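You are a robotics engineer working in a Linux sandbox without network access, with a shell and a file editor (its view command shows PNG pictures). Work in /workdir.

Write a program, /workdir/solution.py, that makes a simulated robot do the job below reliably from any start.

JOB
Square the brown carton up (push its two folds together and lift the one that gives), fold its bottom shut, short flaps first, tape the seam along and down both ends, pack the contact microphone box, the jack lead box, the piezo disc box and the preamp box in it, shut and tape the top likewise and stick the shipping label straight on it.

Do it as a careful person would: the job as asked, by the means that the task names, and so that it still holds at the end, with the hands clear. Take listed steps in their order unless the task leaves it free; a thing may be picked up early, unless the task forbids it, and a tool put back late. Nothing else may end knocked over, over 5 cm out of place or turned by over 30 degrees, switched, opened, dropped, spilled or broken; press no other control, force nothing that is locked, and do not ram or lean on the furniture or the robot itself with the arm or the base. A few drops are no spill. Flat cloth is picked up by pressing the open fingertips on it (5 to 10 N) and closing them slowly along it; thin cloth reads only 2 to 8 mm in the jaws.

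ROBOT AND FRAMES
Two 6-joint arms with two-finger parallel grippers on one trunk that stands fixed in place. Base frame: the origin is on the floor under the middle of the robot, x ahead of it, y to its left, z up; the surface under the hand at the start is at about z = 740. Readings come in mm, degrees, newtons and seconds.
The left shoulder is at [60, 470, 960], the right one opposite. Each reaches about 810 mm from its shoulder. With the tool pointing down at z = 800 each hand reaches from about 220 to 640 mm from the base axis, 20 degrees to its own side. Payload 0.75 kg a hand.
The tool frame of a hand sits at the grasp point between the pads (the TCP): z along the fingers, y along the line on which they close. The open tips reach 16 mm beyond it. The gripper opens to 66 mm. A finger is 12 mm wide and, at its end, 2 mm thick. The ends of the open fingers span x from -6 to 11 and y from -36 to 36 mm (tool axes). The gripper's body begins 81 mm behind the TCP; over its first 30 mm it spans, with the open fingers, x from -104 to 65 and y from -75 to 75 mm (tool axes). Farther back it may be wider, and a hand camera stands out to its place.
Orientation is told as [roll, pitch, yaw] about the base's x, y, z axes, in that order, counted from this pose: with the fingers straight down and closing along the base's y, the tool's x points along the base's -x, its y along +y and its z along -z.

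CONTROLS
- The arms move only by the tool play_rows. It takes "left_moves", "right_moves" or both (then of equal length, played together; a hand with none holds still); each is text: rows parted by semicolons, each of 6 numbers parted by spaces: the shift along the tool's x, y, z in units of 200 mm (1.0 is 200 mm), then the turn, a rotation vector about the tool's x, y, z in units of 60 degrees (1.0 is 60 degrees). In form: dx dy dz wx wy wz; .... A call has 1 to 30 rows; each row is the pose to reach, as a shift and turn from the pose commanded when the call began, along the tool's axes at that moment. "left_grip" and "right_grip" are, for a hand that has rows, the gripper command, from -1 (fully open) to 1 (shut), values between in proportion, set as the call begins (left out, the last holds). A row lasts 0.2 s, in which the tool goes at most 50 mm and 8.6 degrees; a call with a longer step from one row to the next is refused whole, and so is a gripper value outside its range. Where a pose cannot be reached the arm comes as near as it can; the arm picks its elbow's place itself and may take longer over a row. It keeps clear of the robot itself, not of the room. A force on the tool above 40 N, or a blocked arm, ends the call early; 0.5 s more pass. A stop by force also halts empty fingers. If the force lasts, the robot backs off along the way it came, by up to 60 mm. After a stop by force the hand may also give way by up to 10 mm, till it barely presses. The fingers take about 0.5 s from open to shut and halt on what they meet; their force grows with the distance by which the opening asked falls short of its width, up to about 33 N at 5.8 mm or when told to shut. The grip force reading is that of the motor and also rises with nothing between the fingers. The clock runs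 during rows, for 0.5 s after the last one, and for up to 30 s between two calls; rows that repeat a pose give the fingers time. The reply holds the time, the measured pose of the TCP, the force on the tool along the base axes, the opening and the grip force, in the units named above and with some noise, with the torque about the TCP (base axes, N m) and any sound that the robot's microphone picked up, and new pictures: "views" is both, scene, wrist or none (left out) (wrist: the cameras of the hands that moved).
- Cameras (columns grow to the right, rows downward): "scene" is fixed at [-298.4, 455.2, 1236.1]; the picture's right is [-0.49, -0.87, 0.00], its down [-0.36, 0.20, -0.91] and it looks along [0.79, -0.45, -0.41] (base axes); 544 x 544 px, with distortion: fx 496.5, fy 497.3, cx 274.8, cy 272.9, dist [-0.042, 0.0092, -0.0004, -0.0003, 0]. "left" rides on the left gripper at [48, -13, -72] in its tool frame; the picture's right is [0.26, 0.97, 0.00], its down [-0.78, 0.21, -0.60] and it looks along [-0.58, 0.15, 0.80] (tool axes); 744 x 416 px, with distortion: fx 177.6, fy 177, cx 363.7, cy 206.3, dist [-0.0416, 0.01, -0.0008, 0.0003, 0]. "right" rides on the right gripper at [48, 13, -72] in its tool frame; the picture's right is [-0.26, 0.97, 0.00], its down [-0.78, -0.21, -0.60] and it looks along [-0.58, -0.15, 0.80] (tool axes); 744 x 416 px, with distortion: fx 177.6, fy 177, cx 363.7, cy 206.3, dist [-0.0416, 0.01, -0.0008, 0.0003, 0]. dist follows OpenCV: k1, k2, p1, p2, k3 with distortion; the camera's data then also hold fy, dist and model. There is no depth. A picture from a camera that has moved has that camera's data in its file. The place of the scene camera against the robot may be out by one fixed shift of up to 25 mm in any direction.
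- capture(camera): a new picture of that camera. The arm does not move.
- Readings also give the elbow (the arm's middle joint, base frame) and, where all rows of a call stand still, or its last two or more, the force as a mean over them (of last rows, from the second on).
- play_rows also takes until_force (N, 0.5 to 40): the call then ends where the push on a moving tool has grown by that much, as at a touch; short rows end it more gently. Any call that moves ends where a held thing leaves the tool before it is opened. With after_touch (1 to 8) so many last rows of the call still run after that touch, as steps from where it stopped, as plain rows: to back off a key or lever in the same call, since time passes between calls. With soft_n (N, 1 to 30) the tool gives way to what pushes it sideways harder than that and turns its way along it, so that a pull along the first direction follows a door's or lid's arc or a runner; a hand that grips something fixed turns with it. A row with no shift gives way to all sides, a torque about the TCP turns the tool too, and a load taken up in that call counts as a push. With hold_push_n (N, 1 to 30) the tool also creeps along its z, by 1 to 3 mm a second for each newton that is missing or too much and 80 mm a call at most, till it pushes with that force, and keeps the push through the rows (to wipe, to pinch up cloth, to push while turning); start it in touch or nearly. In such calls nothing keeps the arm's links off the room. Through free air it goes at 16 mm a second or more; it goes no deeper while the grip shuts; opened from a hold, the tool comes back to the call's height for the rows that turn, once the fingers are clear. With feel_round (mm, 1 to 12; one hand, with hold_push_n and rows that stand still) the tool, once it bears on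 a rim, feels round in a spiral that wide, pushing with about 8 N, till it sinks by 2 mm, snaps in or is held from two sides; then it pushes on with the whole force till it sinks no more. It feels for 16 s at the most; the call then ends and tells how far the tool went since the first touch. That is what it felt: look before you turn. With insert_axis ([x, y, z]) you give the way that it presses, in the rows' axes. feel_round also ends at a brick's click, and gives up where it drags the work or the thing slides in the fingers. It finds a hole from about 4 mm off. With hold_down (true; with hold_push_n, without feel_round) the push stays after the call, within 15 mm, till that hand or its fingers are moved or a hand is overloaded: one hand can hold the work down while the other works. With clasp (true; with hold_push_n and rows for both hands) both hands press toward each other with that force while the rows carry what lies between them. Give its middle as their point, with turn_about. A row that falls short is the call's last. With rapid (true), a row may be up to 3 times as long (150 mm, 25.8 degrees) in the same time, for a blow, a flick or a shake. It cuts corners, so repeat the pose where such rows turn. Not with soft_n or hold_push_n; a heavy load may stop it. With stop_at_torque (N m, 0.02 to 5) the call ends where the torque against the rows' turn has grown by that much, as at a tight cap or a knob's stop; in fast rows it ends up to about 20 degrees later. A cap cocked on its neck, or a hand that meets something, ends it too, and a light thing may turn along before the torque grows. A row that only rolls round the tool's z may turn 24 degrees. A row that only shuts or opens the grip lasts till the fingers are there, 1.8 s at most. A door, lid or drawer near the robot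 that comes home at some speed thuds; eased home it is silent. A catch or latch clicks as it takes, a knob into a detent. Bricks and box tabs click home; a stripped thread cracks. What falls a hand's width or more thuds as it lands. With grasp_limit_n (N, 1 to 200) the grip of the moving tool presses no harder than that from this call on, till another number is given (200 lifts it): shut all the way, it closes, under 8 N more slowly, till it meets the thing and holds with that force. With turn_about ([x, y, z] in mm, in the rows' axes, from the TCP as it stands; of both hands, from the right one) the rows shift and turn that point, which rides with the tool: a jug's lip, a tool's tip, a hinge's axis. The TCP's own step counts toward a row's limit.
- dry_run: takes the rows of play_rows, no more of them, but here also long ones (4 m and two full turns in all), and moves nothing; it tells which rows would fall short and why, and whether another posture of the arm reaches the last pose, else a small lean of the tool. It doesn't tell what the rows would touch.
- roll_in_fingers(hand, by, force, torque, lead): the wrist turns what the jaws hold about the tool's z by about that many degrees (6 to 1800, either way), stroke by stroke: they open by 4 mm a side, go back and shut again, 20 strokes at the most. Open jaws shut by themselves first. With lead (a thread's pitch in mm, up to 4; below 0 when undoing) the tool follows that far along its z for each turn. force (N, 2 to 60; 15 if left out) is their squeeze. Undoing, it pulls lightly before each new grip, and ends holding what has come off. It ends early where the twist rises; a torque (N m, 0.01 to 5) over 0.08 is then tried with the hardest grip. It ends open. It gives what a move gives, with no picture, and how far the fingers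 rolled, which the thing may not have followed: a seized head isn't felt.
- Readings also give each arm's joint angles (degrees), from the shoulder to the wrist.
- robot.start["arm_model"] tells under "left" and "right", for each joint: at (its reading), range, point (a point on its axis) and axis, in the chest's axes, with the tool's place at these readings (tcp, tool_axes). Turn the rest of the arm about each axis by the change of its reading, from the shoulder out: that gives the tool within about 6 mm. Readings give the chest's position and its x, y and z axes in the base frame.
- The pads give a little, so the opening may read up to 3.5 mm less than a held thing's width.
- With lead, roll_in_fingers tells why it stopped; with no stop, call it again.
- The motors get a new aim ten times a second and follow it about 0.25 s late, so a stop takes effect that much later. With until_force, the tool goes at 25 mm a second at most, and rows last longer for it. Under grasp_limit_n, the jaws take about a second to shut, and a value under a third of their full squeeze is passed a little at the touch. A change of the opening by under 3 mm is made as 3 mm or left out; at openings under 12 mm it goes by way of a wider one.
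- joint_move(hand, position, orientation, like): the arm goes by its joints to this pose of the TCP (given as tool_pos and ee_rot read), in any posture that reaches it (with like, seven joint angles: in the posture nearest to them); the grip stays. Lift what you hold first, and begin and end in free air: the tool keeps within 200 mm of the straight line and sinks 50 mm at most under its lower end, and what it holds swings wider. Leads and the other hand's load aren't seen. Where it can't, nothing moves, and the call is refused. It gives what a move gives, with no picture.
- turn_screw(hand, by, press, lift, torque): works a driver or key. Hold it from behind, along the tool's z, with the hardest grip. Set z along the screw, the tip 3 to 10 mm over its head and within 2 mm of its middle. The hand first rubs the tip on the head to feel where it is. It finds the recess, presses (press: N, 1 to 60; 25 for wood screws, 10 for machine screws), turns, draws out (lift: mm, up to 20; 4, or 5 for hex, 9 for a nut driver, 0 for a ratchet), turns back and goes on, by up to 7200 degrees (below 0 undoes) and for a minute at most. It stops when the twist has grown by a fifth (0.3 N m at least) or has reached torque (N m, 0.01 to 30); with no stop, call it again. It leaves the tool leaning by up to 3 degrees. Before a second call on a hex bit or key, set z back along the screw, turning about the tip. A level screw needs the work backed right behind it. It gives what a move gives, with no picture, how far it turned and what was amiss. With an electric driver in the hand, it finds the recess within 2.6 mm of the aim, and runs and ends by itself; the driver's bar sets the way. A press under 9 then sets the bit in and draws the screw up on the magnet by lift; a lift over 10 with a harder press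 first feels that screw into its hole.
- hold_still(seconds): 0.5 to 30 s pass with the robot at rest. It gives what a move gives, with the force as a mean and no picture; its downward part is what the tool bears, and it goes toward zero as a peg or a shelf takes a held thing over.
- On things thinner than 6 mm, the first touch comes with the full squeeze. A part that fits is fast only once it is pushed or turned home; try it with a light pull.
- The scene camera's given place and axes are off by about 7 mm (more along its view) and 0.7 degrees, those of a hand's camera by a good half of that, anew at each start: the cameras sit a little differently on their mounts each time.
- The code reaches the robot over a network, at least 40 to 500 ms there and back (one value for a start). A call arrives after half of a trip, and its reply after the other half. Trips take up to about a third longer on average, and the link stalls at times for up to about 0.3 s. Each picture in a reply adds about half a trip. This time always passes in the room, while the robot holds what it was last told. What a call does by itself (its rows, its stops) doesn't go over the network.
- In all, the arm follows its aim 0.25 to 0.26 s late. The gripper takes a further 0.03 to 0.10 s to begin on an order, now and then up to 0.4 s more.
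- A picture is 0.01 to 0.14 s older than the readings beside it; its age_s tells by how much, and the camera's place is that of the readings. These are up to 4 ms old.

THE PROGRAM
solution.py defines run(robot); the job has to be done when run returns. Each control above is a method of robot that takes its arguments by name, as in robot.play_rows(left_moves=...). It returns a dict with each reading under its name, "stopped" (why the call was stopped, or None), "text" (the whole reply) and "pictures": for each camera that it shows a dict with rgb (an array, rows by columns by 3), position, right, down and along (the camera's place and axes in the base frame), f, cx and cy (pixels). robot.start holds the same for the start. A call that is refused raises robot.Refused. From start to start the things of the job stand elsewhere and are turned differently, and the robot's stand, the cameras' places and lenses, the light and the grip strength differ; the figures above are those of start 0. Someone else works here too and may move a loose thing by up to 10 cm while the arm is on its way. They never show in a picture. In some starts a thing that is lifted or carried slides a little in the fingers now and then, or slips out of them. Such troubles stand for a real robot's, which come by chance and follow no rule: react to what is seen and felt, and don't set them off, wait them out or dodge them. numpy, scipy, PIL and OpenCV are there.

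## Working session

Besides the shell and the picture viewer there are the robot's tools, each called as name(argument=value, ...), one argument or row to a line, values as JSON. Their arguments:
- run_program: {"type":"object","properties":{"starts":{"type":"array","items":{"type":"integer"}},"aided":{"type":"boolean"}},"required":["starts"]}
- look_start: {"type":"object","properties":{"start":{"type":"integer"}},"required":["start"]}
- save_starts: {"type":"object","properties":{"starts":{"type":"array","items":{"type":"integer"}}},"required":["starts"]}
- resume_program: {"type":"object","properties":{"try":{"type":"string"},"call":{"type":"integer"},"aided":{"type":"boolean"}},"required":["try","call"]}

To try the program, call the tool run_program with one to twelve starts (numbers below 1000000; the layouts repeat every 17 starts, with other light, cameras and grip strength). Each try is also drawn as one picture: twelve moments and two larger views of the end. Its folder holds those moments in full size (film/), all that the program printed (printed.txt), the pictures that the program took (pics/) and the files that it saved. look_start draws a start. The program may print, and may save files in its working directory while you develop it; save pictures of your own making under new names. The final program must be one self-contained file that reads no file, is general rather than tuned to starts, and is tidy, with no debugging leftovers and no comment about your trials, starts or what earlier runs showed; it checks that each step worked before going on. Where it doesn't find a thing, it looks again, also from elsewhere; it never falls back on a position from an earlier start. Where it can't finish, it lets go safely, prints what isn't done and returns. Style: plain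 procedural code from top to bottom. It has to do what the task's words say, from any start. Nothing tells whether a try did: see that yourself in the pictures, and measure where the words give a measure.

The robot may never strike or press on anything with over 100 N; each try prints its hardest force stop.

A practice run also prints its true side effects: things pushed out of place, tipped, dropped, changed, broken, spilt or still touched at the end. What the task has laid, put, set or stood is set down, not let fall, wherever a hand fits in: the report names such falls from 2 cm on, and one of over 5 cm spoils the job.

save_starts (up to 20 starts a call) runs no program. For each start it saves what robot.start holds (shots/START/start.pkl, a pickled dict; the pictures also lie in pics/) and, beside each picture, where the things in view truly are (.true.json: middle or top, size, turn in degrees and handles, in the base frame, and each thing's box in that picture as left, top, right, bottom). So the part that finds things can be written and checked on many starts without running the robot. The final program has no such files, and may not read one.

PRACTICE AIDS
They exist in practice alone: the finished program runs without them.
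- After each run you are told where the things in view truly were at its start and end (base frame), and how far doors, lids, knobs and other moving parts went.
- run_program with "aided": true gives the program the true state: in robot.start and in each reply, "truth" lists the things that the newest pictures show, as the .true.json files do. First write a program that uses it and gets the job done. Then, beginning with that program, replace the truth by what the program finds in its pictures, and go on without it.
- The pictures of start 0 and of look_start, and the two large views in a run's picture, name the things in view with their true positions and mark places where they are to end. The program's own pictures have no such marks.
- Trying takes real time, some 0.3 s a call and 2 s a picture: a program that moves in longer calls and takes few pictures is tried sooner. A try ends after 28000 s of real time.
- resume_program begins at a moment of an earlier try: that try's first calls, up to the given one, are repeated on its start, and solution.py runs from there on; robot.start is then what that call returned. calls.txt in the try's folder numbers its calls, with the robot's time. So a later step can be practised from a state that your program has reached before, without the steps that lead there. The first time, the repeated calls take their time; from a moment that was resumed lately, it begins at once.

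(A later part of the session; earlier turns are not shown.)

run_program(
  starts=[29,34,35,36,37,40,41,42,44,45,46,50],
  aided=true,
)

```text
start 29: the program ran to its end; ended at 1378 s after 704 calls; force stops 0; side effects: none; picture: runs/099_start29/film.png
truly, at the start (base frame, mm): brown carton middle [425.0, 35.0, 742.0], turned -90.0 degrees; contact microphone box middle [587.0, 382.0, 766.0], turned 121.0 degrees; brown carton inside top [382.0, 35.0, 818.0], turned -90.0 degrees; jack lead box middle [401.0, 325.0, 765.0], turned 145.0 degrees; piezo disc box middle [305.0, 425.0, 761.0], turned -165.0 degrees; preamp box middle [281.0, 212.0, 763.0], turned 18.0 degrees; shipping label middle [451.0, -479.0, 815.0], turned -102.0 degrees; order board middle [433.0, 324.0, 744.0], turned -86.0 degrees; brown carton back bottom flap middle [338.0, -115.0, 751.0], turned to 0.0 degrees (shut 90.0, open 0.0); brown carton left wall middle [425.0, 65.0, 748.0], turned to 2.0 degrees (shut 90.0, open 0.0); brown carton left bottom flap middle [342.0, 65.0, 748.0], turned to 0.0 degrees (shut 90.0, open 0.0); brown carton front bottom flap middle [338.0, 35.0, 742.0], turned to 0.0 degrees (shut 90.0, open 0.0); brown carton back wall middle [425.0, -115.0, 751.0], turned to 178.0 degrees (shut 90.0, open 0.0); brown carton left top flap middle [507.0, 65.0, 748.0], turned to 0.0 degrees (shut 90.0, open 0.0); brown carton front top flap middle [511.0, 35.0, 742.0], turned to 0.0 degrees (shut 90.0, open 0.0); brown carton back top flap middle [511.0, -115.0, 751.0], turned to 0.0 degrees (shut 90.0, open 0.0)
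truly, at the end (base frame, mm): brown carton middle [428.0, 20.0, 790.0], turned -39.0 degrees; shipping label middle [357.0, -66.0, 840.0], turned 52.0 degrees; red tape gun middle [435.0, -312.0, 769.0], turned 3.0 degrees; order board middle [433.0, 324.0, 744.0], turned -86.0 degrees; brown carton back top flap middle [352.0, -67.0, 838.0], turned to 90.4 degrees (shut 90.0, open 0.0); label feeder middle [476.0, -485.0, 777.0], turned -102.0 degrees; brown carton right top flap middle [432.0, -80.0, 834.0], turned to 90.9 degrees (shut 90.0, open 0.0); brown carton back wall middle [328.0, -96.0, 790.0], turned to 88.3 degrees (shut 90.0, open 0.0); brown carton right wall middle [461.0, -105.0, 790.0], turned to 91.7 degrees (shut 90.0, open 0.0); brown carton front top flap middle [404.0, -9.0, 838.0], turned to 90.3 degrees (shut 90.0, open 0.0); brown carton left top flap middle [323.0, 4.0, 831.0], turned to 94.5 degrees (shut 90.0, open 0.0); brown carton left wall middle [295.0, 29.0, 790.0], turned to 91.7 degrees (shut 90.0, open 0.0)
truly, parts that move: brown carton back bottom flap turns from 90 (shut) to 0 (open) degrees: 0 at the start, -12.2 to 90.3 on the way, 90.1 at the end; brown carton left wall turns from 90 (shut) to 0 (open) degrees: 2 at the start, 2 to 135 on the way, 91.7 at the end; brown carton left bottom flap turns from 90 (shut) to 0 (open) degrees: 0 at the start, 0 to 151.4 on the way, 89.7 at the end; brown carton front bottom flap turns from 90 (shut) to 0 (open) degrees: 0 at the start, -1.5 to 90.3 on the way, 90 at the end; brown carton back wall turns from 90 (shut) to 0 (open) degrees: 178 at the start, 45 to 178 on the way, 88.3 at the end; brown carton left top flap turns from 90 (shut) to 0 (open) degrees: 0 at the start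, -1.9 to 158.5 on the way, 94.5 at the end; brown carton front top flap turns from 90 (shut) to 0 (open) degrees: 0 at the start, -54.5 to 90.4 on the way, 90.3 at the end; brown carton back top flap turns from 90 (shut) to 0 (open) degrees: 0 at the start, -51.7 to 90.5 on the way, 90.4 at the end
The carton is packed, taped and labelled.

start 34: the program ran to its end; ended at 1214 s after 669 calls; force stops 0; side effects: none; picture: runs/099_start34/film.png
truly, at the start (base frame, mm): brown carton middle [425.0, 85.0, 742.0], turned -90.0 degrees; contact microphone box middle [418.0, 416.0, 767.0], turned 76.0 degrees; brown carton inside top [382.0, 85.0, 818.0], turned -90.0 degrees; jack lead box middle [453.0, 251.0, 764.0], turned -176.0 degrees; piezo disc box middle [603.0, 314.0, 762.0], turned 47.0 degrees; preamp box middle [312.0, 270.0, 766.0], turned 41.0 degrees; shipping label middle [427.0, -441.0, 815.0], turned -84.0 degrees; brown carton back bottom flap middle [338.0, -65.0, 751.0], turned to 0.0 degrees (shut 90.0, open 0.0); brown carton back wall middle [425.0, -65.0, 751.0], turned to 178.0 degrees (shut 90.0, open 0.0); brown carton right bottom flap middle [342.0, -95.0, 744.0], turned to -0.0 degrees (shut 90.0, open 0.0); order board middle [442.0, 357.0, 744.0], turned -83.0 degrees; brown carton front bottom flap middle [338.0, 85.0, 742.0], turned to 0.0 degrees (shut 90.0, open 0.0); brown carton left bottom flap middle [342.0, 115.0, 748.0], turned to 0.0 degrees (shut 90.0, open 0.0); brown carton back top flap middle [511.0, -65.0, 751.0], turned to 0.0 degrees (shut 90.0, open 0.0); brown carton left wall middle [425.0, 115.0, 748.0], turned to 2.0 degrees (shut 90.0, open 0.0); brown carton left top flap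 middle [507.0, 115.0, 748.0], turned to 0.0 degrees (shut 90.0, open 0.0)
truly, at the end (base frame, mm): brown carton middle [430.0, 22.0, 790.0], turned -39.0 degrees; shipping label middle [364.0, -66.0, 840.0], turned 53.0 degrees; red tape gun middle [437.0, -268.0, 769.0], turned 7.0 degrees; label feeder middle [453.0, -438.0, 777.0], turned -84.0 degrees; order board middle [442.0, 357.0, 744.0], turned -83.0 degrees; brown carton back top flap middle [353.0, -64.0, 838.0], turned to 90.4 degrees (shut 90.0, open 0.0); brown carton right top flap middle [434.0, -78.0, 832.0], turned to 93.3 degrees (shut 90.0, open 0.0); brown carton back wall middle [329.0, -94.0, 790.0], turned to 88.0 degrees (shut 90.0, open 0.0); brown carton right wall middle [462.0, -104.0, 790.0], turned to 92.0 degrees (shut 90.0, open 0.0); brown carton front top flap middle [406.0, -8.0, 838.0], turned to 90.4 degrees (shut 90.0, open 0.0); brown carton left top flap middle [326.0, 7.0, 833.0], turned to 92.2 degrees (shut 90.0, open 0.0); brown carton left wall middle [297.0, 32.0, 790.0], turned to 92.0 degrees (shut 90.0, open 0.0); brown carton back bottom flap middle [353.0, -64.0, 742.0], turned to 90.0 degrees (shut 90.0, open 0.0); brown carton front bottom flap middle [406.0, -8.0, 742.0], turned to 90.0 degrees (shut 90.0, open 0.0)
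truly, parts that move: brown carton back bottom flap turns from 90 (shut) to 0 (open) degrees: 0 at the start, -16.6 to 90.4 on the way, 90 at the end; brown carton back wall turns from 90 (shut) to 0 (open) degrees: 178 at the start, 45 to 178 on the way, 88 at the end; brown carton right bottom flap turns from 90 (shut) to 0 (open) degrees: -0 at the start, -0.8 to 156.7 on the way, 89.7 at the end; brown carton front bottom flap turns from 90 (shut) to 0 (open) degrees: 0 at the start, -1.5 to 90.4 on the way, 90 at the end; brown carton left bottom flap turns from 90 (shut) to 0 (open) degrees: 0 at the start, 0 to 161.3 on the way, 89.8 at the end; brown carton back top flap turns from 90 (shut) to 0 (open) degrees: 0 at the start, -55.2 to 90.4 on the way, 90.4 at the end; brown carton left wall turns from 90 (shut) to 0 (open) degrees: 2 at the start, 2 to 135 on the way, 92 at the end; brown carton left top flap turns from 90 (shut) to 0 (open) degrees: 0 at the start, -1.4 to 154.6 on the way, 92.2 at the end
The carton is packed, taped and labelled.

start 35: the program ran to its end; ended at 1161 s after 700 calls; force stops 0; side effects: none; picture: runs/099_start35/film.png
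truly, at the start (base frame, mm): brown carton middle [475.0, 35.0, 742.0], turned -90.0 degrees; contact microphone box middle [589.0, 403.0, 766.0], turned 26.0 degrees; brown carton inside top [432.0, 35.0, 818.0], turned -90.0 degrees; jack lead box middle [510.0, 260.0, 765.0], turned 84.0 degrees; piezo disc box middle [629.0, 251.0, 760.0], turned -130.0 degrees; preamp box middle [358.0, 365.0, 766.0], turned 18.0 degrees; shipping label middle [500.0, -476.0, 815.0], turned -92.0 degrees; brown carton back bottom flap middle [388.0, -115.0, 751.0], turned to 0.0 degrees (shut 90.0, open 0.0); brown carton back wall middle [475.0, -115.0, 751.0], turned to 178.0 degrees (shut 90.0, open 0.0); brown carton front bottom flap middle [388.0, 35.0, 742.0], turned to 0.0 degrees (shut 90.0, open 0.0); brown carton left bottom flap middle [392.0, 65.0, 748.0], turned to 0.0 degrees (shut 90.0, open 0.0); brown carton left wall middle [475.0, 65.0, 748.0], turned to 2.0 degrees (shut 90.0, open 0.0); brown carton back top flap middle [561.0, -115.0, 751.0], turned to 0.0 degrees (shut 90.0, open 0.0); order board middle [466.0, 313.0, 744.0], turned -99.0 degrees; red tape gun middle [478.0, -311.0, 769.0], turned 10.0 degrees; brown carton front top flap middle [561.0, 35.0, 742.0], turned to 0.0 degrees (shut 90.0, open 0.0)
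truly, at the end (base frame, mm): brown carton middle [435.0, 23.0, 790.0], turned -42.0 degrees; shipping label middle [368.0, -63.0, 840.0], turned 49.0 degrees; red tape gun middle [477.0, -314.0, 769.0], turned 9.0 degrees; order board middle [466.0, 313.0, 744.0], turned -99.0 degrees; brown carton back top flap middle [363.0, -67.0, 838.0], turned to 90.3 degrees (shut 90.0, open 0.0); brown carton right top flap middle [437.0, -83.0, 833.0], turned to 92.4 degrees (shut 90.0, open 0.0); brown carton back wall middle [338.0, -96.0, 790.0], turned to 92.6 degrees (shut 90.0, open 0.0); label feeder middle [526.0, -477.0, 777.0], turned -92.0 degrees; brown carton right wall middle [466.0, -107.0, 790.0], turned to 87.4 degrees (shut 90.0, open 0.0); brown carton left top flap middle [336.0, 11.0, 832.0], turned to 93.5 degrees (shut 90.0, open 0.0); brown carton front top flap middle [409.0, -5.0, 838.0], turned to 90.1 degrees (shut 90.0, open 0.0); brown carton left wall middle [306.0, 35.0, 790.0], turned to 87.4 degrees (shut 90.0, open 0.0)
truly, parts that move: brown carton back bottom flap turns from 90 (shut) to 0 (open) degrees: 0 at the start, -23.3 to 90.3 on the way, 90 at the end; brown carton back wall turns from 90 (shut) to 0 (open) degrees: 178 at the start, 45 to 178 on the way, 92.6 at the end; brown carton front bottom flap turns from 90 (shut) to 0 (open) degrees: 0 at the start, -1.5 to 90.3 on the way, 90 at the end; brown carton left bottom flap turns from 90 (shut) to 0 (open) degrees: 0 at the start, -0.2 to 148.4 on the way, 89.7 at the end; brown carton left wall turns from 90 (shut) to 0 (open) degrees: 2 at the start, 2 to 135 on the way, 87.4 at the end; brown carton back top flap turns from 90 (shut) to 0 (open) degrees: 0 at the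 start, -52.4 to 90.4 on the way, 90.3 at the end; brown carton front top flap turns from 90 (shut) to 0 (open) degrees: 0 at the start, -53.5 to 90.4 on the way, 90.1 at the end; brown carton left top flap turns from 90 (shut) to 0 (open) degrees: 0 at the start, -1.6 to 155 on the way, 93.5 at the end
The carton is packed, taped and labelled.

start 36: the program ran to its end; ended at 1292 s after 702 calls; force stops 0; side effects: none; picture: runs/099_start36/film.png
truly, at the start (base frame, mm): brown carton middle [474.0, 85.0, 742.0], turned -90.0 degrees; contact microphone box middle [626.0, 345.0, 767.0], turned 122.0 degrees; brown carton inside top [432.0, 85.0, 818.0], turned -90.0 degrees; jack lead box middle [378.0, 418.0, 765.0], turned 158.0 degrees; piezo disc box middle [503.0, 291.0, 763.0], turned -22.0 degrees; preamp box middle [370.0, 242.0, 762.0], turned 78.0 degrees; shipping label middle [505.0, -426.0, 815.0], turned -98.0 degrees; brown carton back bottom flap middle [388.0, -65.0, 751.0], turned to 0.0 degrees (shut 90.0, open 0.0); brown carton back wall middle [475.0, -65.0, 751.0], turned to 178.0 degrees (shut 90.0, open 0.0); brown carton front bottom flap middle [388.0, 85.0, 742.0], turned to 0.0 degrees (shut 90.0, open 0.0); brown carton left bottom flap middle [392.0, 115.0, 748.0], turned to 0.0 degrees (shut 90.0, open 0.0); order board middle [503.0, 354.0, 744.0], turned -93.0 degrees; brown carton left wall middle [474.0, 115.0, 748.0], turned to 2.0 degrees (shut 90.0, open 0.0); brown carton back top flap middle [561.0, -65.0, 751.0], turned to 0.0 degrees (shut 90.0, open 0.0); red tape gun middle [498.0, -258.0, 769.0], turned 6.0 degrees; brown carton front top flap middle [561.0, 85.0, 742.0], turned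 to 0.0 degrees (shut 90.0, open 0.0)
truly, at the end (base frame, mm): brown carton middle [429.0, 23.0, 790.0], turned -39.0 degrees; shipping label middle [362.0, -63.0, 840.0], turned 53.0 degrees; red tape gun middle [498.0, -260.0, 769.0], turned 4.0 degrees; order board middle [503.0, 354.0, 744.0], turned -93.0 degrees; brown carton back top flap middle [353.0, -63.0, 838.0], turned to 90.4 degrees (shut 90.0, open 0.0); label feeder middle [530.0, -429.0, 777.0], turned -98.0 degrees; brown carton right top flap middle [433.0, -77.0, 832.0], turned to 93.4 degrees (shut 90.0, open 0.0); brown carton back wall middle [329.0, -93.0, 790.0], turned to 88.0 degrees (shut 90.0, open 0.0); brown carton right wall middle [462.0, -102.0, 790.0], turned to 92.0 degrees (shut 90.0, open 0.0); brown carton front top flap middle [405.0, -7.0, 838.0], turned to 90.4 degrees (shut 90.0, open 0.0); brown carton left top flap middle [324.0, 7.0, 831.0], turned to 94.1 degrees (shut 90.0, open 0.0); brown carton left wall middle [296.0, 32.0, 790.0], turned to 92.0 degrees (shut 90.0, open 0.0)
truly, parts that move: brown carton back bottom flap turns from 90 (shut) to 0 (open) degrees: 0 at the start, -24.2 to 90.4 on the way, 90 at the end; brown carton back wall turns from 90 (shut) to 0 (open) degrees: 178 at the start, 45 to 178 on the way, 88 at the end; brown carton front bottom flap turns from 90 (shut) to 0 (open) degrees: 0 at the start, 0 to 90.3 on the way, 90 at the end; brown carton left bottom flap turns from 90 (shut) to 0 (open) degrees: 0 at the start, -0.4 to 151.8 on the way, 89.7 at the end; brown carton left wall turns from 90 (shut) to 0 (open) degrees: 2 at the start, 2 to 135 on the way, 92 at the end; brown carton back top flap turns from 90 (shut)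 to 0 (open) degrees: 0 at the start, -52.4 to 90.5 on the way, 90.4 at the end; brown carton front top flap turns from 90 (shut) to 0 (open) degrees: 0 at the start, -53.1 to 90.4 on the way, 90.4 at the end; brown carton left top flap turns from 90 (shut) to 0 (open) degrees: 0 at the start, -1.5 to 156.4 on the way, 94.1 at the end
The carton is packed, taped and labelled.

start 37: the program ran to its end; ended at 1157 s after 717 calls; force stops 0; side effects: none; picture: runs/099_start37/film.png
truly, at the start (base frame, mm): brown carton middle [424.0, 85.0, 742.0], turned -90.0 degrees; contact microphone box middle [596.0, 409.0, 767.0], turned -77.0 degrees; brown carton inside top [382.0, 85.0, 818.0], turned -90.0 degrees; jack lead box middle [487.0, 449.0, 765.0], turned -171.0 degrees; piezo disc box middle [566.0, 288.0, 763.0], turned -48.0 degrees; preamp box middle [464.0, 299.0, 766.0], turned 98.0 degrees; shipping label middle [448.0, -424.0, 815.0], turned -102.0 degrees; brown carton back bottom flap middle [338.0, -65.0, 751.0], turned to 0.0 degrees (shut 90.0, open 0.0); brown carton back wall middle [425.0, -65.0, 751.0], turned to 178.0 degrees (shut 90.0, open 0.0); order board middle [463.0, 355.0, 744.0], turned -84.0 degrees; brown carton front bottom flap middle [338.0, 85.0, 742.0], turned to 0.0 degrees (shut 90.0, open 0.0); brown carton left bottom flap middle [342.0, 115.0, 748.0], turned to 0.0 degrees (shut 90.0, open 0.0); brown carton back top flap middle [511.0, -65.0, 751.0], turned to 0.0 degrees (shut 90.0, open 0.0); brown carton left wall middle [424.0, 115.0, 748.0], turned to 2.0 degrees (shut 90.0, open 0.0); red tape gun middle [417.0, -259.0, 769.0], turned 11.0 degrees; brown carton front top flap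 middle [511.0, 85.0, 742.0], turned to 0.0 degrees (shut 90.0, open 0.0)
truly, at the end (base frame, mm): brown carton middle [430.0, 22.0, 790.0], turned -39.0 degrees; shipping label middle [365.0, -66.0, 840.0], turned 51.0 degrees; red tape gun middle [417.0, -262.0, 769.0], turned 10.0 degrees; label feeder middle [473.0, -429.0, 777.0], turned -102.0 degrees; order board middle [463.0, 355.0, 744.0], turned -84.0 degrees; brown carton back top flap middle [355.0, -66.0, 838.0], turned to 90.4 degrees (shut 90.0, open 0.0); brown carton right top flap middle [434.0, -80.0, 832.0], turned to 93.9 degrees (shut 90.0, open 0.0); brown carton back wall middle [331.0, -96.0, 790.0], turned to 89.3 degrees (shut 90.0, open 0.0); brown carton right wall middle [463.0, -105.0, 790.0], turned to 90.7 degrees (shut 90.0, open 0.0); brown carton front top flap middle [405.0, -8.0, 838.0], turned to 90.5 degrees (shut 90.0, open 0.0); brown carton left top flap middle [327.0, 6.0, 833.0], turned to 92.5 degrees (shut 90.0, open 0.0); brown carton left wall middle [297.0, 30.0, 790.0], turned to 90.7 degrees (shut 90.0, open 0.0)
truly, parts that move: brown carton back bottom flap turns from 90 (shut) to 0 (open) degrees: 0 at the start, -22.2 to 90.5 on the way, 90 at the end; brown carton back wall turns from 90 (shut) to 0 (open) degrees: 178 at the start, 45 to 178 on the way, 89.3 at the end; brown carton front bottom flap turns from 90 (shut) to 0 (open) degrees: 0 at the start, -1.5 to 90.4 on the way, 90 at the end; brown carton left bottom flap turns from 90 (shut) to 0 (open) degrees: 0 at the start, 0 to 154.4 on the way, 89.7 at the end; brown carton back top flap turns from 90 (shut) to 0 (open) degrees: 0 at the start, -53.2 to 90.6 on the way, 90.4 at the end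; brown carton left wall turns from 90 (shut) to 0 (open) degrees: 2 at the start, 2 to 135 on the way, 90.7 at the end; brown carton front top flap turns from 90 (shut) to 0 (open) degrees: 0 at the start, -54.6 to 90.6 on the way, 90.5 at the end; brown carton left top flap turns from 90 (shut) to 0 (open) degrees: 0 at the start, -1.8 to 166 on the way, 92.5 at the end
The carton is packed, taped and labelled.

start 40: the program ran to its end; ended at 642 s after 352 calls; force stops 6, the hardest at 46 N; side effects: none; picture: runs/099_start40/film.png
truly, at the start (base frame, mm): brown carton middle [424.0, 85.0, 742.0], turned -90.0 degrees; contact microphone box middle [520.0, 455.0, 763.0], turned 92.0 degrees; brown carton inside top [382.0, 85.0, 818.0], turned -90.0 degrees; jack lead box middle [394.0, 381.0, 765.0], turned 175.0 degrees; piezo disc box middle [557.0, 289.0, 763.0], turned -170.0 degrees; preamp box middle [310.0, 347.0, 766.0], turned 160.0 degrees; shipping label middle [437.0, -427.0, 815.0], turned -81.0 degrees; brown carton back bottom flap middle [338.0, -65.0, 751.0], turned to 0.0 degrees (shut 90.0, open 0.0); order board middle [452.0, 339.0, 744.0], turned -96.0 degrees; brown carton front bottom flap middle [338.0, 85.0, 742.0], turned to 0.0 degrees (shut 90.0, open 0.0); brown carton back wall middle [425.0, -65.0, 751.0], turned to 178.0 degrees (shut 90.0, open 0.0); brown carton left bottom flap middle [342.0, 115.0, 748.0], turned to 0.0 degrees (shut 90.0, open 0.0); brown carton left wall middle [424.0, 115.0, 748.0], turned to 2.0 degrees (shut 90.0, open 0.0); brown carton back top flap middle [511.0, -65.0, 751.0], turned to 0.0 degrees (shut 90.0, open 0.0); brown carton front top flap middle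 [511.0, 85.0, 742.0], turned to 0.0 degrees (shut 90.0, open 0.0); brown carton left top flap middle [507.0, 115.0, 748.0], turned to 0.0 degrees (shut 90.0, open 0.0)
truly, at the end (base frame, mm): brown carton middle [345.0, -94.0, 864.0], turned -36.0 degrees; contact microphone box middle [520.0, 455.0, 763.0], turned 92.0 degrees; brown carton inside top [391.0, -32.0, 906.0], turned -36.0 degrees; jack lead box middle [394.0, 381.0, 765.0], turned 175.0 degrees; piezo disc box middle [557.0, 289.0, 763.0], turned -170.0 degrees; preamp box middle [310.0, 347.0, 766.0], turned 160.0 degrees; shipping label middle [437.0, -427.0, 815.0], turned -81.0 degrees; red tape gun middle [424.0, -311.0, 769.0], turned 29.0 degrees; label feeder middle [462.0, -423.0, 777.0], turned -81.0 degrees; order board middle [452.0, 339.0, 744.0], turned -96.0 degrees; brown carton front bottom flap middle [368.0, -63.0, 912.0], turned to 89.9 degrees (shut 90.0, open 0.0); brown carton right bottom flap middle [443.0, -71.0, 908.0], turned to 89.7 degrees (shut 90.0, open 0.0); brown carton right wall middle [474.0, -93.0, 864.0], turned to 92.2 degrees (shut 90.0, open 0.0); brown carton front top flap middle [345.0, -94.0, 778.0], turned to -0.0 degrees (shut 90.0, open 0.0); brown carton left wall middle [302.0, 33.0, 864.0], turned to 92.2 degrees (shut 90.0, open 0.0); brown carton left bottom flap middle [334.0, 12.0, 908.0], turned to 89.8 degrees (shut 90.0, open 0.0)
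truly, parts that move: brown carton back bottom flap turns from 90 (shut) to 0 (open) degrees: 0 at the start, -14.2 to 90.3 on the way, 90 at the end; brown carton front bottom flap turns from 90 (shut) to 0 (open) degrees: 0 at the start, -1.5 to 90.3 on the way, 89.9 at the end; brown carton back wall turns from 90 (shut) to 0 (open) degrees: 178 at the start, 45 to 178 on the way, 87.8 at the end; brown carton left bottom flap turns from 90 (shut) to 0 (open) degrees: 0 at the start, -0.7 to 151.9 on the way, 89.8 at the end; brown carton left wall turns from 90 (shut) to 0 (open) degrees: 2 at the start, 2 to 135 on the way, 92.2 at the end; brown carton back top flap turns from 90 (shut) to 0 (open) degrees: 0 at the start, -0.5 to 18.7 on the way, 8.9 at the end; brown carton front top flap turns from 90 (shut) to 0 (open) degrees: 0 at the start, -0.1 to 6 on the way, -0 at the end; brown carton left top flap turns from 90 (shut) to 0 (open) degrees: 0 at the start, -1.3 to 0 on the way, -1.2 at the end
Stopped, because the tape gun does not stay in the hand. Not done: shutting and taping the bottom; turning the carton over; packing the boxes; folding the top's short flaps; shutting and taping the top; sticking the label on.

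start 41: the program ran to its end; ended at 54 s after 24 calls; force stops 0; side effects: none; picture: runs/099_start41/film.png
truly, at the start (base frame, mm): brown carton middle [475.0, 35.0, 742.0], turned -90.0 degrees; contact microphone box middle [598.0, 330.0, 767.0], turned -19.0 degrees; brown carton inside top [432.0, 35.0, 818.0], turned -90.0 degrees; jack lead box middle [465.0, 425.0, 763.0], turned -5.0 degrees; piezo disc box middle [575.0, 223.0, 761.0], turned 104.0 degrees; preamp box middle [399.0, 298.0, 766.0], turned 124.0 degrees; shipping label middle [481.0, -467.0, 815.0], turned -92.0 degrees; order board middle [491.0, 316.0, 744.0], turned -77.0 degrees; brown carton left bottom flap middle [392.0, 65.0, 748.0], turned to 0.0 degrees (shut 90.0, open 0.0); brown carton left wall middle [475.0, 65.0, 748.0], turned to 2.0 degrees (shut 90.0, open 0.0); brown carton back bottom flap middle [388.0, -115.0, 751.0], turned to 0.0 degrees (shut 90.0, open 0.0); brown carton front bottom flap middle [388.0, 35.0, 742.0], turned to 0.0 degrees (shut 90.0, open 0.0); brown carton right bottom flap middle [392.0, -145.0, 744.0], turned to -0.0 degrees (shut 90.0, open 0.0); brown carton left top flap middle [557.0, 65.0, 748.0], turned to 0.0 degrees (shut 90.0, open 0.0); brown carton back wall middle [475.0, -115.0, 751.0], turned to 178.0 degrees (shut 90.0, open 0.0); brown carton front top flap middle [561.0, 35.0, 742.0], turned to 0.0 degrees (shut 90.0, open 0.0)
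truly, at the end (base frame, mm): brown carton middle [475.0, 35.0, 742.0], turned -90.0 degrees; contact microphone box middle [598.0, 330.0, 767.0], turned -19.0 degrees; brown carton inside top [432.0, 35.0, 818.0], turned -90.0 degrees; jack lead box middle [465.0, 425.0, 763.0], turned -5.0 degrees; piezo disc box middle [575.0, 223.0, 761.0], turned 104.0 degrees; preamp box middle [399.0, 298.0, 766.0], turned 124.0 degrees; shipping label middle [481.0, -467.0, 815.0], turned -92.0 degrees; red tape gun middle [495.0, -315.0, 769.0], turned 10.0 degrees; order board middle [491.0, 316.0, 744.0], turned -77.0 degrees; label feeder middle [507.0, -468.0, 777.0], turned -92.0 degrees; brown carton right bottom flap middle [392.0, -145.0, 744.0], turned to -0.0 degrees (shut 90.0, open 0.0); brown carton back bottom flap middle [388.0, -115.0, 751.0], turned to 0.0 degrees (shut 90.0, open 0.0); brown carton back wall middle [475.0, -115.0, 751.0], turned to 178.0 degrees (shut 90.0, open 0.0); brown carton left bottom flap middle [392.0, 65.0, 748.0], turned to 0.0 degrees (shut 90.0, open 0.0); brown carton left wall middle [475.0, 65.0, 748.0], turned to 2.0 degrees (shut 90.0, open 0.0); brown carton front bottom flap middle [388.0, 35.0, 742.0], turned to 0.0 degrees (shut 90.0, open 0.0)
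truly, parts that move: brown carton left bottom flap turns from 90 (shut) to 0 (open) degrees: 0 at the start, 0 to 0 on the way, 0 at the end; brown carton left wall turns from 90 (shut) to 0 (open) degrees: 2 at the start, 2 to 2 on the way, 2 at the end; brown carton back bottom flap turns from 90 (shut) to 0 (open) degrees: 0 at the start, 0 to 0 on the way, 0 at the end; brown carton front bottom flap turns from 90 (shut) to 0 (open) degrees: 0 at the start, 0 to 0 on the way, 0 at the end; brown carton right bottom flap turns from 90 (shut) to 0 (open) degrees: -0 at the start, -0 to -0 on the way, -0 at the end; brown carton left top flap turns from 90 (shut) to 0 (open) degrees: 0 at the start, 0 to 0 on the way, 0 at the end; brown carton back wall turns from 90 (shut) to 0 (open) degrees: 178 at the start, 178 to 178 on the way, 178 at the end; brown carton front top flap turns from 90 (shut) to 0 (open) degrees: 0 at the start, 0 to 0 on the way, 0 at the end
Stopped, because the carton is not to be seen. Not done: finding the things; opening the carton; squaring it up; folding the bottom's short flaps; shutting and taping the bottom; turning the carton over; packing the boxes; folding the top's short flaps; shutting and taping the top; sticking the label on.

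start 42: the program ran to its end; ended at 300 s after 116 calls; force stops 0; side effects: none; picture: runs/099_start42/film.png
truly, at the start (base frame, mm): brown carton middle [425.0, 85.0, 742.0], turned -90.0 degrees; contact microphone box middle [528.0, 354.0, 767.0], turned 68.0 degrees; brown carton inside top [382.0, 85.0, 818.0], turned -90.0 degrees; jack lead box middle [383.0, 460.0, 765.0], turned 69.0 degrees; piezo disc box middle [608.0, 440.0, 759.0], turned 90.0 degrees; preamp box middle [375.0, 281.0, 766.0], turned -155.0 degrees; shipping label middle [420.0, -433.0, 815.0], turned -94.0 degrees; order board middle [443.0, 350.0, 744.0], turned -103.0 degrees; brown carton back bottom flap middle [338.0, -65.0, 751.0], turned to 0.0 degrees (shut 90.0, open 0.0); brown carton front bottom flap middle [338.0, 85.0, 742.0], turned to 0.0 degrees (shut 90.0, open 0.0); brown carton left bottom flap middle [342.0, 115.0, 748.0], turned to 0.0 degrees (shut 90.0, open 0.0); brown carton back wall middle [425.0, -65.0, 751.0], turned to 178.0 degrees (shut 90.0, open 0.0); brown carton left wall middle [425.0, 115.0, 748.0], turned to 2.0 degrees (shut 90.0, open 0.0); brown carton back top flap middle [511.0, -65.0, 751.0], turned to 0.0 degrees (shut 90.0, open 0.0); brown carton left top flap middle [507.0, 115.0, 748.0], turned to 0.0 degrees (shut 90.0, open 0.0); brown carton front top flap middle [511.0, 85.0, 742.0], turned to 0.0 degrees (shut 90.0, open 0.0)
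truly, at the end (base frame, mm): contact microphone box middle [528.0, 354.0, 767.0], turned 68.0 degrees; brown carton inside top [382.0, 85.0, 818.0], turned -90.0 degrees; jack lead box middle [383.0, 460.0, 765.0], turned 69.0 degrees; piezo disc box middle [608.0, 440.0, 759.0], turned 90.0 degrees; preamp box middle [375.0, 281.0, 766.0], turned -155.0 degrees; shipping label middle [420.0, -433.0, 815.0], turned -94.0 degrees; red tape gun middle [429.0, -273.0, 769.0], turned 6.0 degrees; label feeder middle [446.0, -435.0, 777.0], turned -94.0 degrees; order board middle [443.0, 350.0, 744.0], turned -103.0 degrees; brown carton left bottom flap middle [342.0, 115.0, 748.0], turned to 0.0 degrees (shut 90.0, open 0.0); brown carton left wall middle [425.0, 115.0, 748.0], turned to 2.0 degrees (shut 90.0, open 0.0); brown carton right bottom flap middle [342.0, -95.0, 744.0], turned to -0.0 degrees (shut 90.0, open 0.0); brown carton right wall middle [425.0, -95.0, 744.0], turned to 2.0 degrees (shut 90.0, open 0.0); brown carton front bottom flap middle [338.0, 85.0, 742.0], turned to 0.0 degrees (shut 90.0, open 0.0); brown carton back bottom flap middle [338.0, -65.0, 751.0], turned to 0.0 degrees (shut 90.0, open 0.0); brown carton left top flap middle [507.0, 115.0, 748.0], turned to 0.0 degrees (shut 90.0, open 0.0)
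truly, parts that move: brown carton back bottom flap turns from 90 (shut) to 0 (open) degrees: 0 at the start, 0 to 0 on the way, 0 at the end; brown carton front bottom flap turns from 90 (shut) to 0 (open) degrees: 0 at the start, 0 to 0 on the way, 0 at the end; brown carton left bottom flap turns from 90 (shut) to 0 (open) degrees: 0 at the start, 0 to 0 on the way, 0 at the end; brown carton back wall turns from 90 (shut) to 0 (open) degrees: 178 at the start, 178 to 178 on the way, 178 at the end; brown carton left wall turns from 90 (shut) to 0 (open) degrees: 2 at the start, 2 to 2 on the way, 2 at the end; brown carton back top flap turns from 90 (shut) to 0 (open) degrees: 0 at the start, 0 to 0 on the way, 0 at the end; brown carton left top flap turns from 90 (shut) to 0 (open) degrees: 0 at the start, 0 to 0 on the way, 0 at the end; brown carton front top flap turns from 90 (shut) to 0 (open) degrees: 0 at the start, 0 to 0 on the way, 0 at the end
Stopped, because the cameras do not agree on the carton. Not done: finding the things; opening the carton; squaring it up; folding the bottom's short flaps; shutting and taping the bottom; turning the carton over; packing the boxes; folding the top's short flaps; shutting and taping the top; sticking the label on.

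start 44: the program ran to its end; ended at 1385 s after 722 calls; force stops 0; side effects: none; picture: runs/099_start44/film.png
truly, at the start (base frame, mm): brown carton middle [425.0, -15.0, 742.0], turned -90.0 degrees; contact microphone box middle [393.0, 276.0, 767.0], turned -123.0 degrees; brown carton inside top [382.0, -15.0, 818.0], turned -90.0 degrees; jack lead box middle [429.0, 400.0, 762.0], turned -75.0 degrees; piezo disc box middle [526.0, 189.0, 763.0], turned 155.0 degrees; preamp box middle [357.0, 180.0, 765.0], turned 8.0 degrees; shipping label middle [453.0, -523.0, 815.0], turned -86.0 degrees; order board middle [432.0, 271.0, 744.0], turned -106.0 degrees; brown carton back bottom flap middle [338.0, -165.0, 751.0], turned to 0.0 degrees (shut 90.0, open 0.0); brown carton right bottom flap middle [342.0, -195.0, 744.0], turned to -0.0 degrees (shut 90.0, open 0.0); brown carton back wall middle [425.0, -165.0, 751.0], turned to 178.0 degrees (shut 90.0, open 0.0); brown carton front bottom flap middle [338.0, -15.0, 742.0], turned to 0.0 degrees (shut 90.0, open 0.0); brown carton left bottom flap middle [342.0, 15.0, 748.0], turned to 0.0 degrees (shut 90.0, open 0.0); brown carton left wall middle [425.0, 15.0, 748.0], turned to 2.0 degrees (shut 90.0, open 0.0); brown carton back top flap middle [511.0, -165.0, 751.0], turned to 0.0 degrees (shut 90.0, open 0.0); brown carton front top flap middle [511.0, -15.0, 742.0], turned to 0.0 degrees (shut 90.0, open 0.0)
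truly, at the end (base frame, mm): brown carton middle [426.0, 20.0, 790.0], turned -39.0 degrees; shipping label middle [354.0, -64.0, 840.0], turned 52.0 degrees; red tape gun middle [449.0, -365.0, 769.0], turned 7.0 degrees; order board middle [432.0, 271.0, 744.0], turned -106.0 degrees; brown carton back top flap middle [349.0, -66.0, 838.0], turned to 90.4 degrees (shut 90.0, open 0.0); brown carton right top flap middle [430.0, -80.0, 833.0], turned to 92.0 degrees (shut 90.0, open 0.0); brown carton back wall middle [325.0, -96.0, 790.0], turned to 88.1 degrees (shut 90.0, open 0.0); label feeder middle [479.0, -521.0, 777.0], turned -86.0 degrees; brown carton right wall middle [458.0, -105.0, 790.0], turned to 91.9 degrees (shut 90.0, open 0.0); brown carton front top flap middle [402.0, -9.0, 838.0], turned to 90.3 degrees (shut 90.0, open 0.0); brown carton left top flap middle [321.0, 4.0, 832.0], turned to 93.4 degrees (shut 90.0, open 0.0); brown carton left wall middle [292.0, 29.0, 790.0], turned to 91.9 degrees (shut 90.0, open 0.0)
truly, parts that move: brown carton back bottom flap turns from 90 (shut) to 0 (open) degrees: 0 at the start, -23.3 to 90.4 on the way, 90.1 at the end; brown carton right bottom flap turns from 90 (shut) to 0 (open) degrees: -0 at the start, -0.2 to 158 on the way, 89.7 at the end; brown carton back wall turns from 90 (shut) to 0 (open) degrees: 178 at the start, 45 to 178 on the way, 88.1 at the end; brown carton front bottom flap turns from 90 (shut) to 0 (open) degrees: 0 at the start, -0.7 to 90.6 on the way, 90.2 at the end; brown carton left bottom flap turns from 90 (shut) to 0 (open) degrees: 0 at the start, -0.3 to 156 on the way, 89.8 at the end; brown carton left wall turns from 90 (shut) to 0 (open) degrees: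 2 at the start, 2 to 135 on the way, 91.9 at the end; brown carton back top flap turns from 90 (shut) to 0 (open) degrees: 0 at the start, -52.2 to 90.5 on the way, 90.4 at the end; brown carton front top flap turns from 90 (shut) to 0 (open) degrees: 0 at the start, -54.1 to 90.4 on the way, 90.3 at the end
The carton is packed, taped and labelled.

start 45: the program ran to its end; ended at 895 s after 467 calls; force stops 1, the hardest at 40 N; side effects: none; picture: runs/099_start45/film.png
truly, at the start (base frame, mm): brown carton middle [425.0, -15.0, 742.0], turned -90.0 degrees; contact microphone box middle [569.0, 289.0, 767.0], turned 34.0 degrees; brown carton inside top [382.0, -15.0, 818.0], turned -90.0 degrees; jack lead box middle [399.0, 316.0, 765.0], turned -99.0 degrees; piezo disc box middle [532.0, 163.0, 763.0], turned 10.0 degrees; preamp box middle [399.0, 230.0, 766.0], turned -67.0 degrees; shipping label middle [428.0, -527.0, 815.0], turned -97.0 degrees; brown carton back bottom flap middle [338.0, -165.0, 751.0], turned to 0.0 degrees (shut 90.0, open 0.0); brown carton front bottom flap middle [338.0, -15.0, 742.0], turned to 0.0 degrees (shut 90.0, open 0.0); brown carton back wall middle [425.0, -165.0, 751.0], turned to 178.0 degrees (shut 90.0, open 0.0); brown carton left bottom flap middle [342.0, 15.0, 748.0], turned to 0.0 degrees (shut 90.0, open 0.0); order board middle [452.0, 248.0, 744.0], turned -81.0 degrees; brown carton left wall middle [425.0, 15.0, 748.0], turned to 2.0 degrees (shut 90.0, open 0.0); brown carton back top flap middle [511.0, -165.0, 751.0], turned to 0.0 degrees (shut 90.0, open 0.0); brown carton front top flap middle [511.0, -15.0, 742.0], turned to 0.0 degrees (shut 90.0, open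 0.0); brown carton left top flap middle [507.0, 15.0, 748.0], turned to 0.0 degrees (shut 90.0, open 0.0)
truly, at the end (base frame, mm): brown carton middle [422.0, 8.0, 790.0], turned -41.0 degrees; contact microphone box middle [569.0, 289.0, 767.0], turned 34.0 degrees; brown carton inside top [369.0, -52.0, 753.0], turned -41.0 degrees; jack lead box middle [399.0, 316.0, 765.0], turned -99.0 degrees; piezo disc box middle [532.0, 163.0, 763.0], turned 10.0 degrees; preamp box middle [399.0, 230.0, 766.0], turned -67.0 degrees; shipping label middle [428.0, -527.0, 815.0], turned -97.0 degrees; brown carton back top flap middle [309.0, -123.0, 878.0], turned to -39.6 degrees (shut 90.0, open 0.0); red tape gun middle [433.0, -370.0, 769.0], turned 8.0 degrees; brown carton right top flap middle [455.0, -117.0, 877.0], turned to 1.0 degrees (shut 90.0, open 0.0); order board middle [452.0, 248.0, 744.0], turned -81.0 degrees; brown carton back wall middle [322.0, -109.0, 800.0], turned to 90.9 degrees (shut 90.0, open 0.0); brown carton right wall middle [452.0, -121.0, 795.0], turned to 89.1 degrees (shut 90.0, open 0.0); label feeder middle [453.0, -530.0, 777.0], turned -97.0 degrees; brown carton left top flap middle [294.0, 24.0, 877.0], turned to -1.2 degrees (shut 90.0, open 0.0); brown carton front top flap middle [446.0, 36.0, 855.0], turned to -59.8 degrees (shut 90.0, open 0.0)
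truly, parts that move: brown carton back bottom flap turns from 90 (shut) to 0 (open) degrees: 0 at the start, -22.9 to 90.4 on the way, 86.3 at the end; brown carton front bottom flap turns from 90 (shut) to 0 (open) degrees: 0 at the start, -1.5 to 90.4 on the way, 86.4 at the end; brown carton back wall turns from 90 (shut) to 0 (open) degrees: 178 at the start, 45 to 178 on the way, 90.9 at the end; brown carton left bottom flap turns from 90 (shut) to 0 (open) degrees: 0 at the start, 0 to 153.6 on the way, 89.5 at the end; brown carton left wall turns from 90 (shut) to 0 (open) degrees: 2 at the start, 2 to 135 on the way, 89.1 at the end; brown carton back top flap turns from 90 (shut) to 0 (open) degrees: 0 at the start, -39.7 to 3.2 on the way, -39.6 at the end; brown carton front top flap turns from 90 (shut) to 0 (open) degrees: 0 at the start, -61.8 to 5.1 on the way, -59.8 at the end; brown carton left top flap turns from 90 (shut) to 0 (open) degrees: 0 at the start, -1.8 to 0 on the way, -1.2 at the end
the tape gun is held up
Stopped, because the long flaps are in the way. Not done: turning the carton over; packing the boxes; folding the top's short flaps; shutting and taping the top; sticking the label on.

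start 46: the program ran to its end; ended at 1603 s after 939 calls; force stops 1, the hardest at 40 N; side effects: none; picture: runs/099_start46/film.png
truly, at the start (base frame, mm): brown carton middle [424.0, 35.0, 742.0], turned -90.0 degrees; contact microphone box middle [587.0, 382.0, 766.0], turned 121.0 degrees; brown carton inside top [382.0, 35.0, 818.0], turned -90.0 degrees; jack lead box middle [401.0, 325.0, 765.0], turned 145.0 degrees; piezo disc box middle [305.0, 426.0, 761.0], turned -165.0 degrees; preamp box middle [280.0, 212.0, 763.0], turned 18.0 degrees; shipping label middle [451.0, -479.0, 815.0], turned -102.0 degrees; brown carton back bottom flap middle [338.0, -115.0, 751.0], turned to 0.0 degrees (shut 90.0, open 0.0); brown carton back wall middle [425.0, -115.0, 751.0], turned to 178.0 degrees (shut 90.0, open 0.0); brown carton right bottom flap middle [342.0, -145.0, 744.0], turned to -0.0 degrees (shut 90.0, open 0.0); brown carton front bottom flap middle [338.0, 35.0, 742.0], turned to 0.0 degrees (shut 90.0, open 0.0); brown carton left bottom flap middle [342.0, 65.0, 748.0], turned to 0.0 degrees (shut 90.0, open 0.0); brown carton left wall middle [424.0, 65.0, 748.0], turned to 2.0 degrees (shut 90.0, open 0.0); brown carton back top flap middle [511.0, -115.0, 751.0], turned to 0.0 degrees (shut 90.0, open 0.0); brown carton front top flap middle [511.0, 35.0, 742.0], turned to 0.0 degrees (shut 90.0, open 0.0); brown carton left top flap middle [507.0, 65.0, 748.0], turned to 0.0 degrees (shut 90.0, open 0.0)
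truly, at the end (base frame, mm): brown carton middle [430.0, 27.0, 790.0], turned -38.0 degrees; shipping label middle [365.0, -62.0, 840.0], turned 53.0 degrees; red tape gun middle [435.0, -313.0, 769.0], turned 3.0 degrees; order board middle [433.0, 324.0, 744.0], turned -86.0 degrees; label feeder middle [477.0, -485.0, 777.0], turned -102.0 degrees; brown carton back top flap middle [355.0, -61.0, 838.0], turned to 90.3 degrees (shut 90.0, open 0.0); brown carton back wall middle [332.0, -92.0, 790.0], turned to 87.9 degrees (shut 90.0, open 0.0); brown carton right top flap middle [436.0, -73.0, 834.0], turned to 90.8 degrees (shut 90.0, open 0.0); brown carton right wall middle [465.0, -98.0, 790.0], turned to 92.1 degrees (shut 90.0, open 0.0); brown carton left top flap middle [326.0, 8.0, 833.0], turned to 91.5 degrees (shut 90.0, open 0.0); brown carton front top flap middle [407.0, -4.0, 838.0], turned to 90.3 degrees (shut 90.0, open 0.0); brown carton left wall middle [296.0, 33.0, 790.0], turned to 92.1 degrees (shut 90.0, open 0.0); brown carton front bottom flap middle [407.0, -4.0, 742.0], turned to 90.0 degrees (shut 90.0, open 0.0)
truly, parts that move: brown carton back bottom flap turns from 90 (shut) to 0 (open) degrees: 0 at the start, -12.4 to 90.4 on the way, 90.1 at the end; brown carton back wall turns from 90 (shut) to 0 (open) degrees: 178 at the start, 45.1 to 178 on the way, 87.9 at the end; brown carton right bottom flap turns from 90 (shut) to 0 (open) degrees: -0 at the start, -0.8 to 145.3 on the way, 89.7 at the end; brown carton front bottom flap turns from 90 (shut) to 0 (open) degrees: 0 at the start, -1.1 to 90.4 on the way, 90 at the end; brown carton left bottom flap turns from 90 (shut) to 0 (open) degrees: 0 at the start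, 0 to 153.8 on the way, 89.8 at the end; brown carton left wall turns from 90 (shut) to 0 (open) degrees: 2 at the start, 2 to 134.9 on the way, 92.1 at the end; brown carton back top flap turns from 90 (shut) to 0 (open) degrees: 0 at the start, -53.4 to 90.4 on the way, 90.3 at the end; brown carton front top flap turns from 90 (shut) to 0 (open) degrees: 0 at the start, -53.3 to 90.4 on the way, 90.3 at the end
the tape gun is held up
The carton is packed, taped and labelled.

start 50: the program ran to its end; ended at 1334 s after 701 calls; force stops 0; side effects: none; picture: runs/099_start50/film.png
truly, at the start (base frame, mm): brown carton middle [475.0, 35.0, 742.0], turned -90.0 degrees; contact microphone box middle [512.0, 381.0, 767.0], turned -77.0 degrees; brown carton inside top [432.0, 35.0, 818.0], turned -90.0 degrees; jack lead box middle [381.0, 328.0, 765.0], turned -28.0 degrees; piezo disc box middle [637.0, 232.0, 761.0], turned 45.0 degrees; preamp box middle [499.0, 203.0, 764.0], turned 88.0 degrees; shipping label middle [454.0, -485.0, 815.0], turned -79.0 degrees; brown carton back bottom flap middle [388.0, -115.0, 751.0], turned to 0.0 degrees (shut 90.0, open 0.0); order board middle [502.0, 316.0, 744.0], turned -78.0 degrees; brown carton right bottom flap middle [392.0, -145.0, 744.0], turned to -0.0 degrees (shut 90.0, open 0.0); brown carton front bottom flap middle [388.0, 35.0, 742.0], turned to 0.0 degrees (shut 90.0, open 0.0); brown carton left bottom flap middle [392.0, 65.0, 748.0], turned to 0.0 degrees (shut 90.0, open 0.0); brown carton back wall middle [475.0, -115.0, 751.0], turned to 178.0 degrees (shut 90.0, open 0.0); brown carton left wall middle [475.0, 65.0, 748.0], turned to 2.0 degrees (shut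 90.0, open 0.0); brown carton left top flap middle [557.0, 65.0, 748.0], turned to 0.0 degrees (shut 90.0, open 0.0); brown carton front top flap middle [561.0, 35.0, 742.0], turned to 0.0 degrees (shut 90.0, open 0.0)
truly, at the end (base frame, mm): brown carton middle [425.0, 22.0, 790.0], turned -41.0 degrees; shipping label middle [356.0, -65.0, 840.0], turned 50.0 degrees; red tape gun middle [471.0, -323.0, 769.0], turned 6.0 degrees; label feeder middle [480.0, -480.0, 777.0], turned -79.0 degrees; order board middle [502.0, 316.0, 744.0], turned -78.0 degrees; brown carton back top flap middle [354.0, -70.0, 838.0], turned to 90.4 degrees (shut 90.0, open 0.0); brown carton right top flap middle [428.0, -85.0, 830.0], turned to 95.7 degrees (shut 90.0, open 0.0); brown carton back wall middle [329.0, -98.0, 790.0], turned to 92.6 degrees (shut 90.0, open 0.0); brown carton right wall middle [458.0, -109.0, 790.0], turned to 87.4 degrees (shut 90.0, open 0.0); brown carton left top flap middle [326.0, 8.0, 833.0], turned to 92.4 degrees (shut 90.0, open 0.0); brown carton left wall middle [296.0, 32.0, 790.0], turned to 87.4 degrees (shut 90.0, open 0.0); brown carton front top flap middle [400.0, -7.0, 838.0], turned to 90.3 degrees (shut 90.0, open 0.0); brown carton front bottom flap middle [400.0, -7.0, 742.0], turned to 90.0 degrees (shut 90.0, open 0.0)
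truly, parts that move: brown carton back bottom flap turns from 90 (shut) to 0 (open) degrees: 0 at the start, -22.3 to 90.4 on the way, 90.2 at the end; brown carton right bottom flap turns from 90 (shut) to 0 (open) degrees: -0 at the start, -0.3 to 154.8 on the way, 89.7 at the end; brown carton front bottom flap turns from 90 (shut) to 0 (open) degrees: 0 at the start, -1.5 to 90.4 on the way, 90 at the end; brown carton left bottom flap turns from 90 (shut) to 0 (open) degrees: 0 at the start, 0 to 146.3 on the way, 89.7 at the end; brown carton back wall turns from 90 (shut) to 0 (open) degrees: 178 at the start, 45 to 178 on the way, 92.6 at the end; brown carton left wall turns from 90 (shut) to 0 (open) degrees: 2 at the start, 2 to 135 on the way, 87.4 at the end; brown carton left top flap turns from 90 (shut) to 0 (open) degrees: 0 at the start, -1.7 to 155.6 on the way, 92.4 at the end; brown carton front top flap turns from 90 (shut) to 0 (open) degrees: 0 at the start, -54.2 to 90.4 on the way, 90.3 at the end
The carton is packed, taped and labelled.
```

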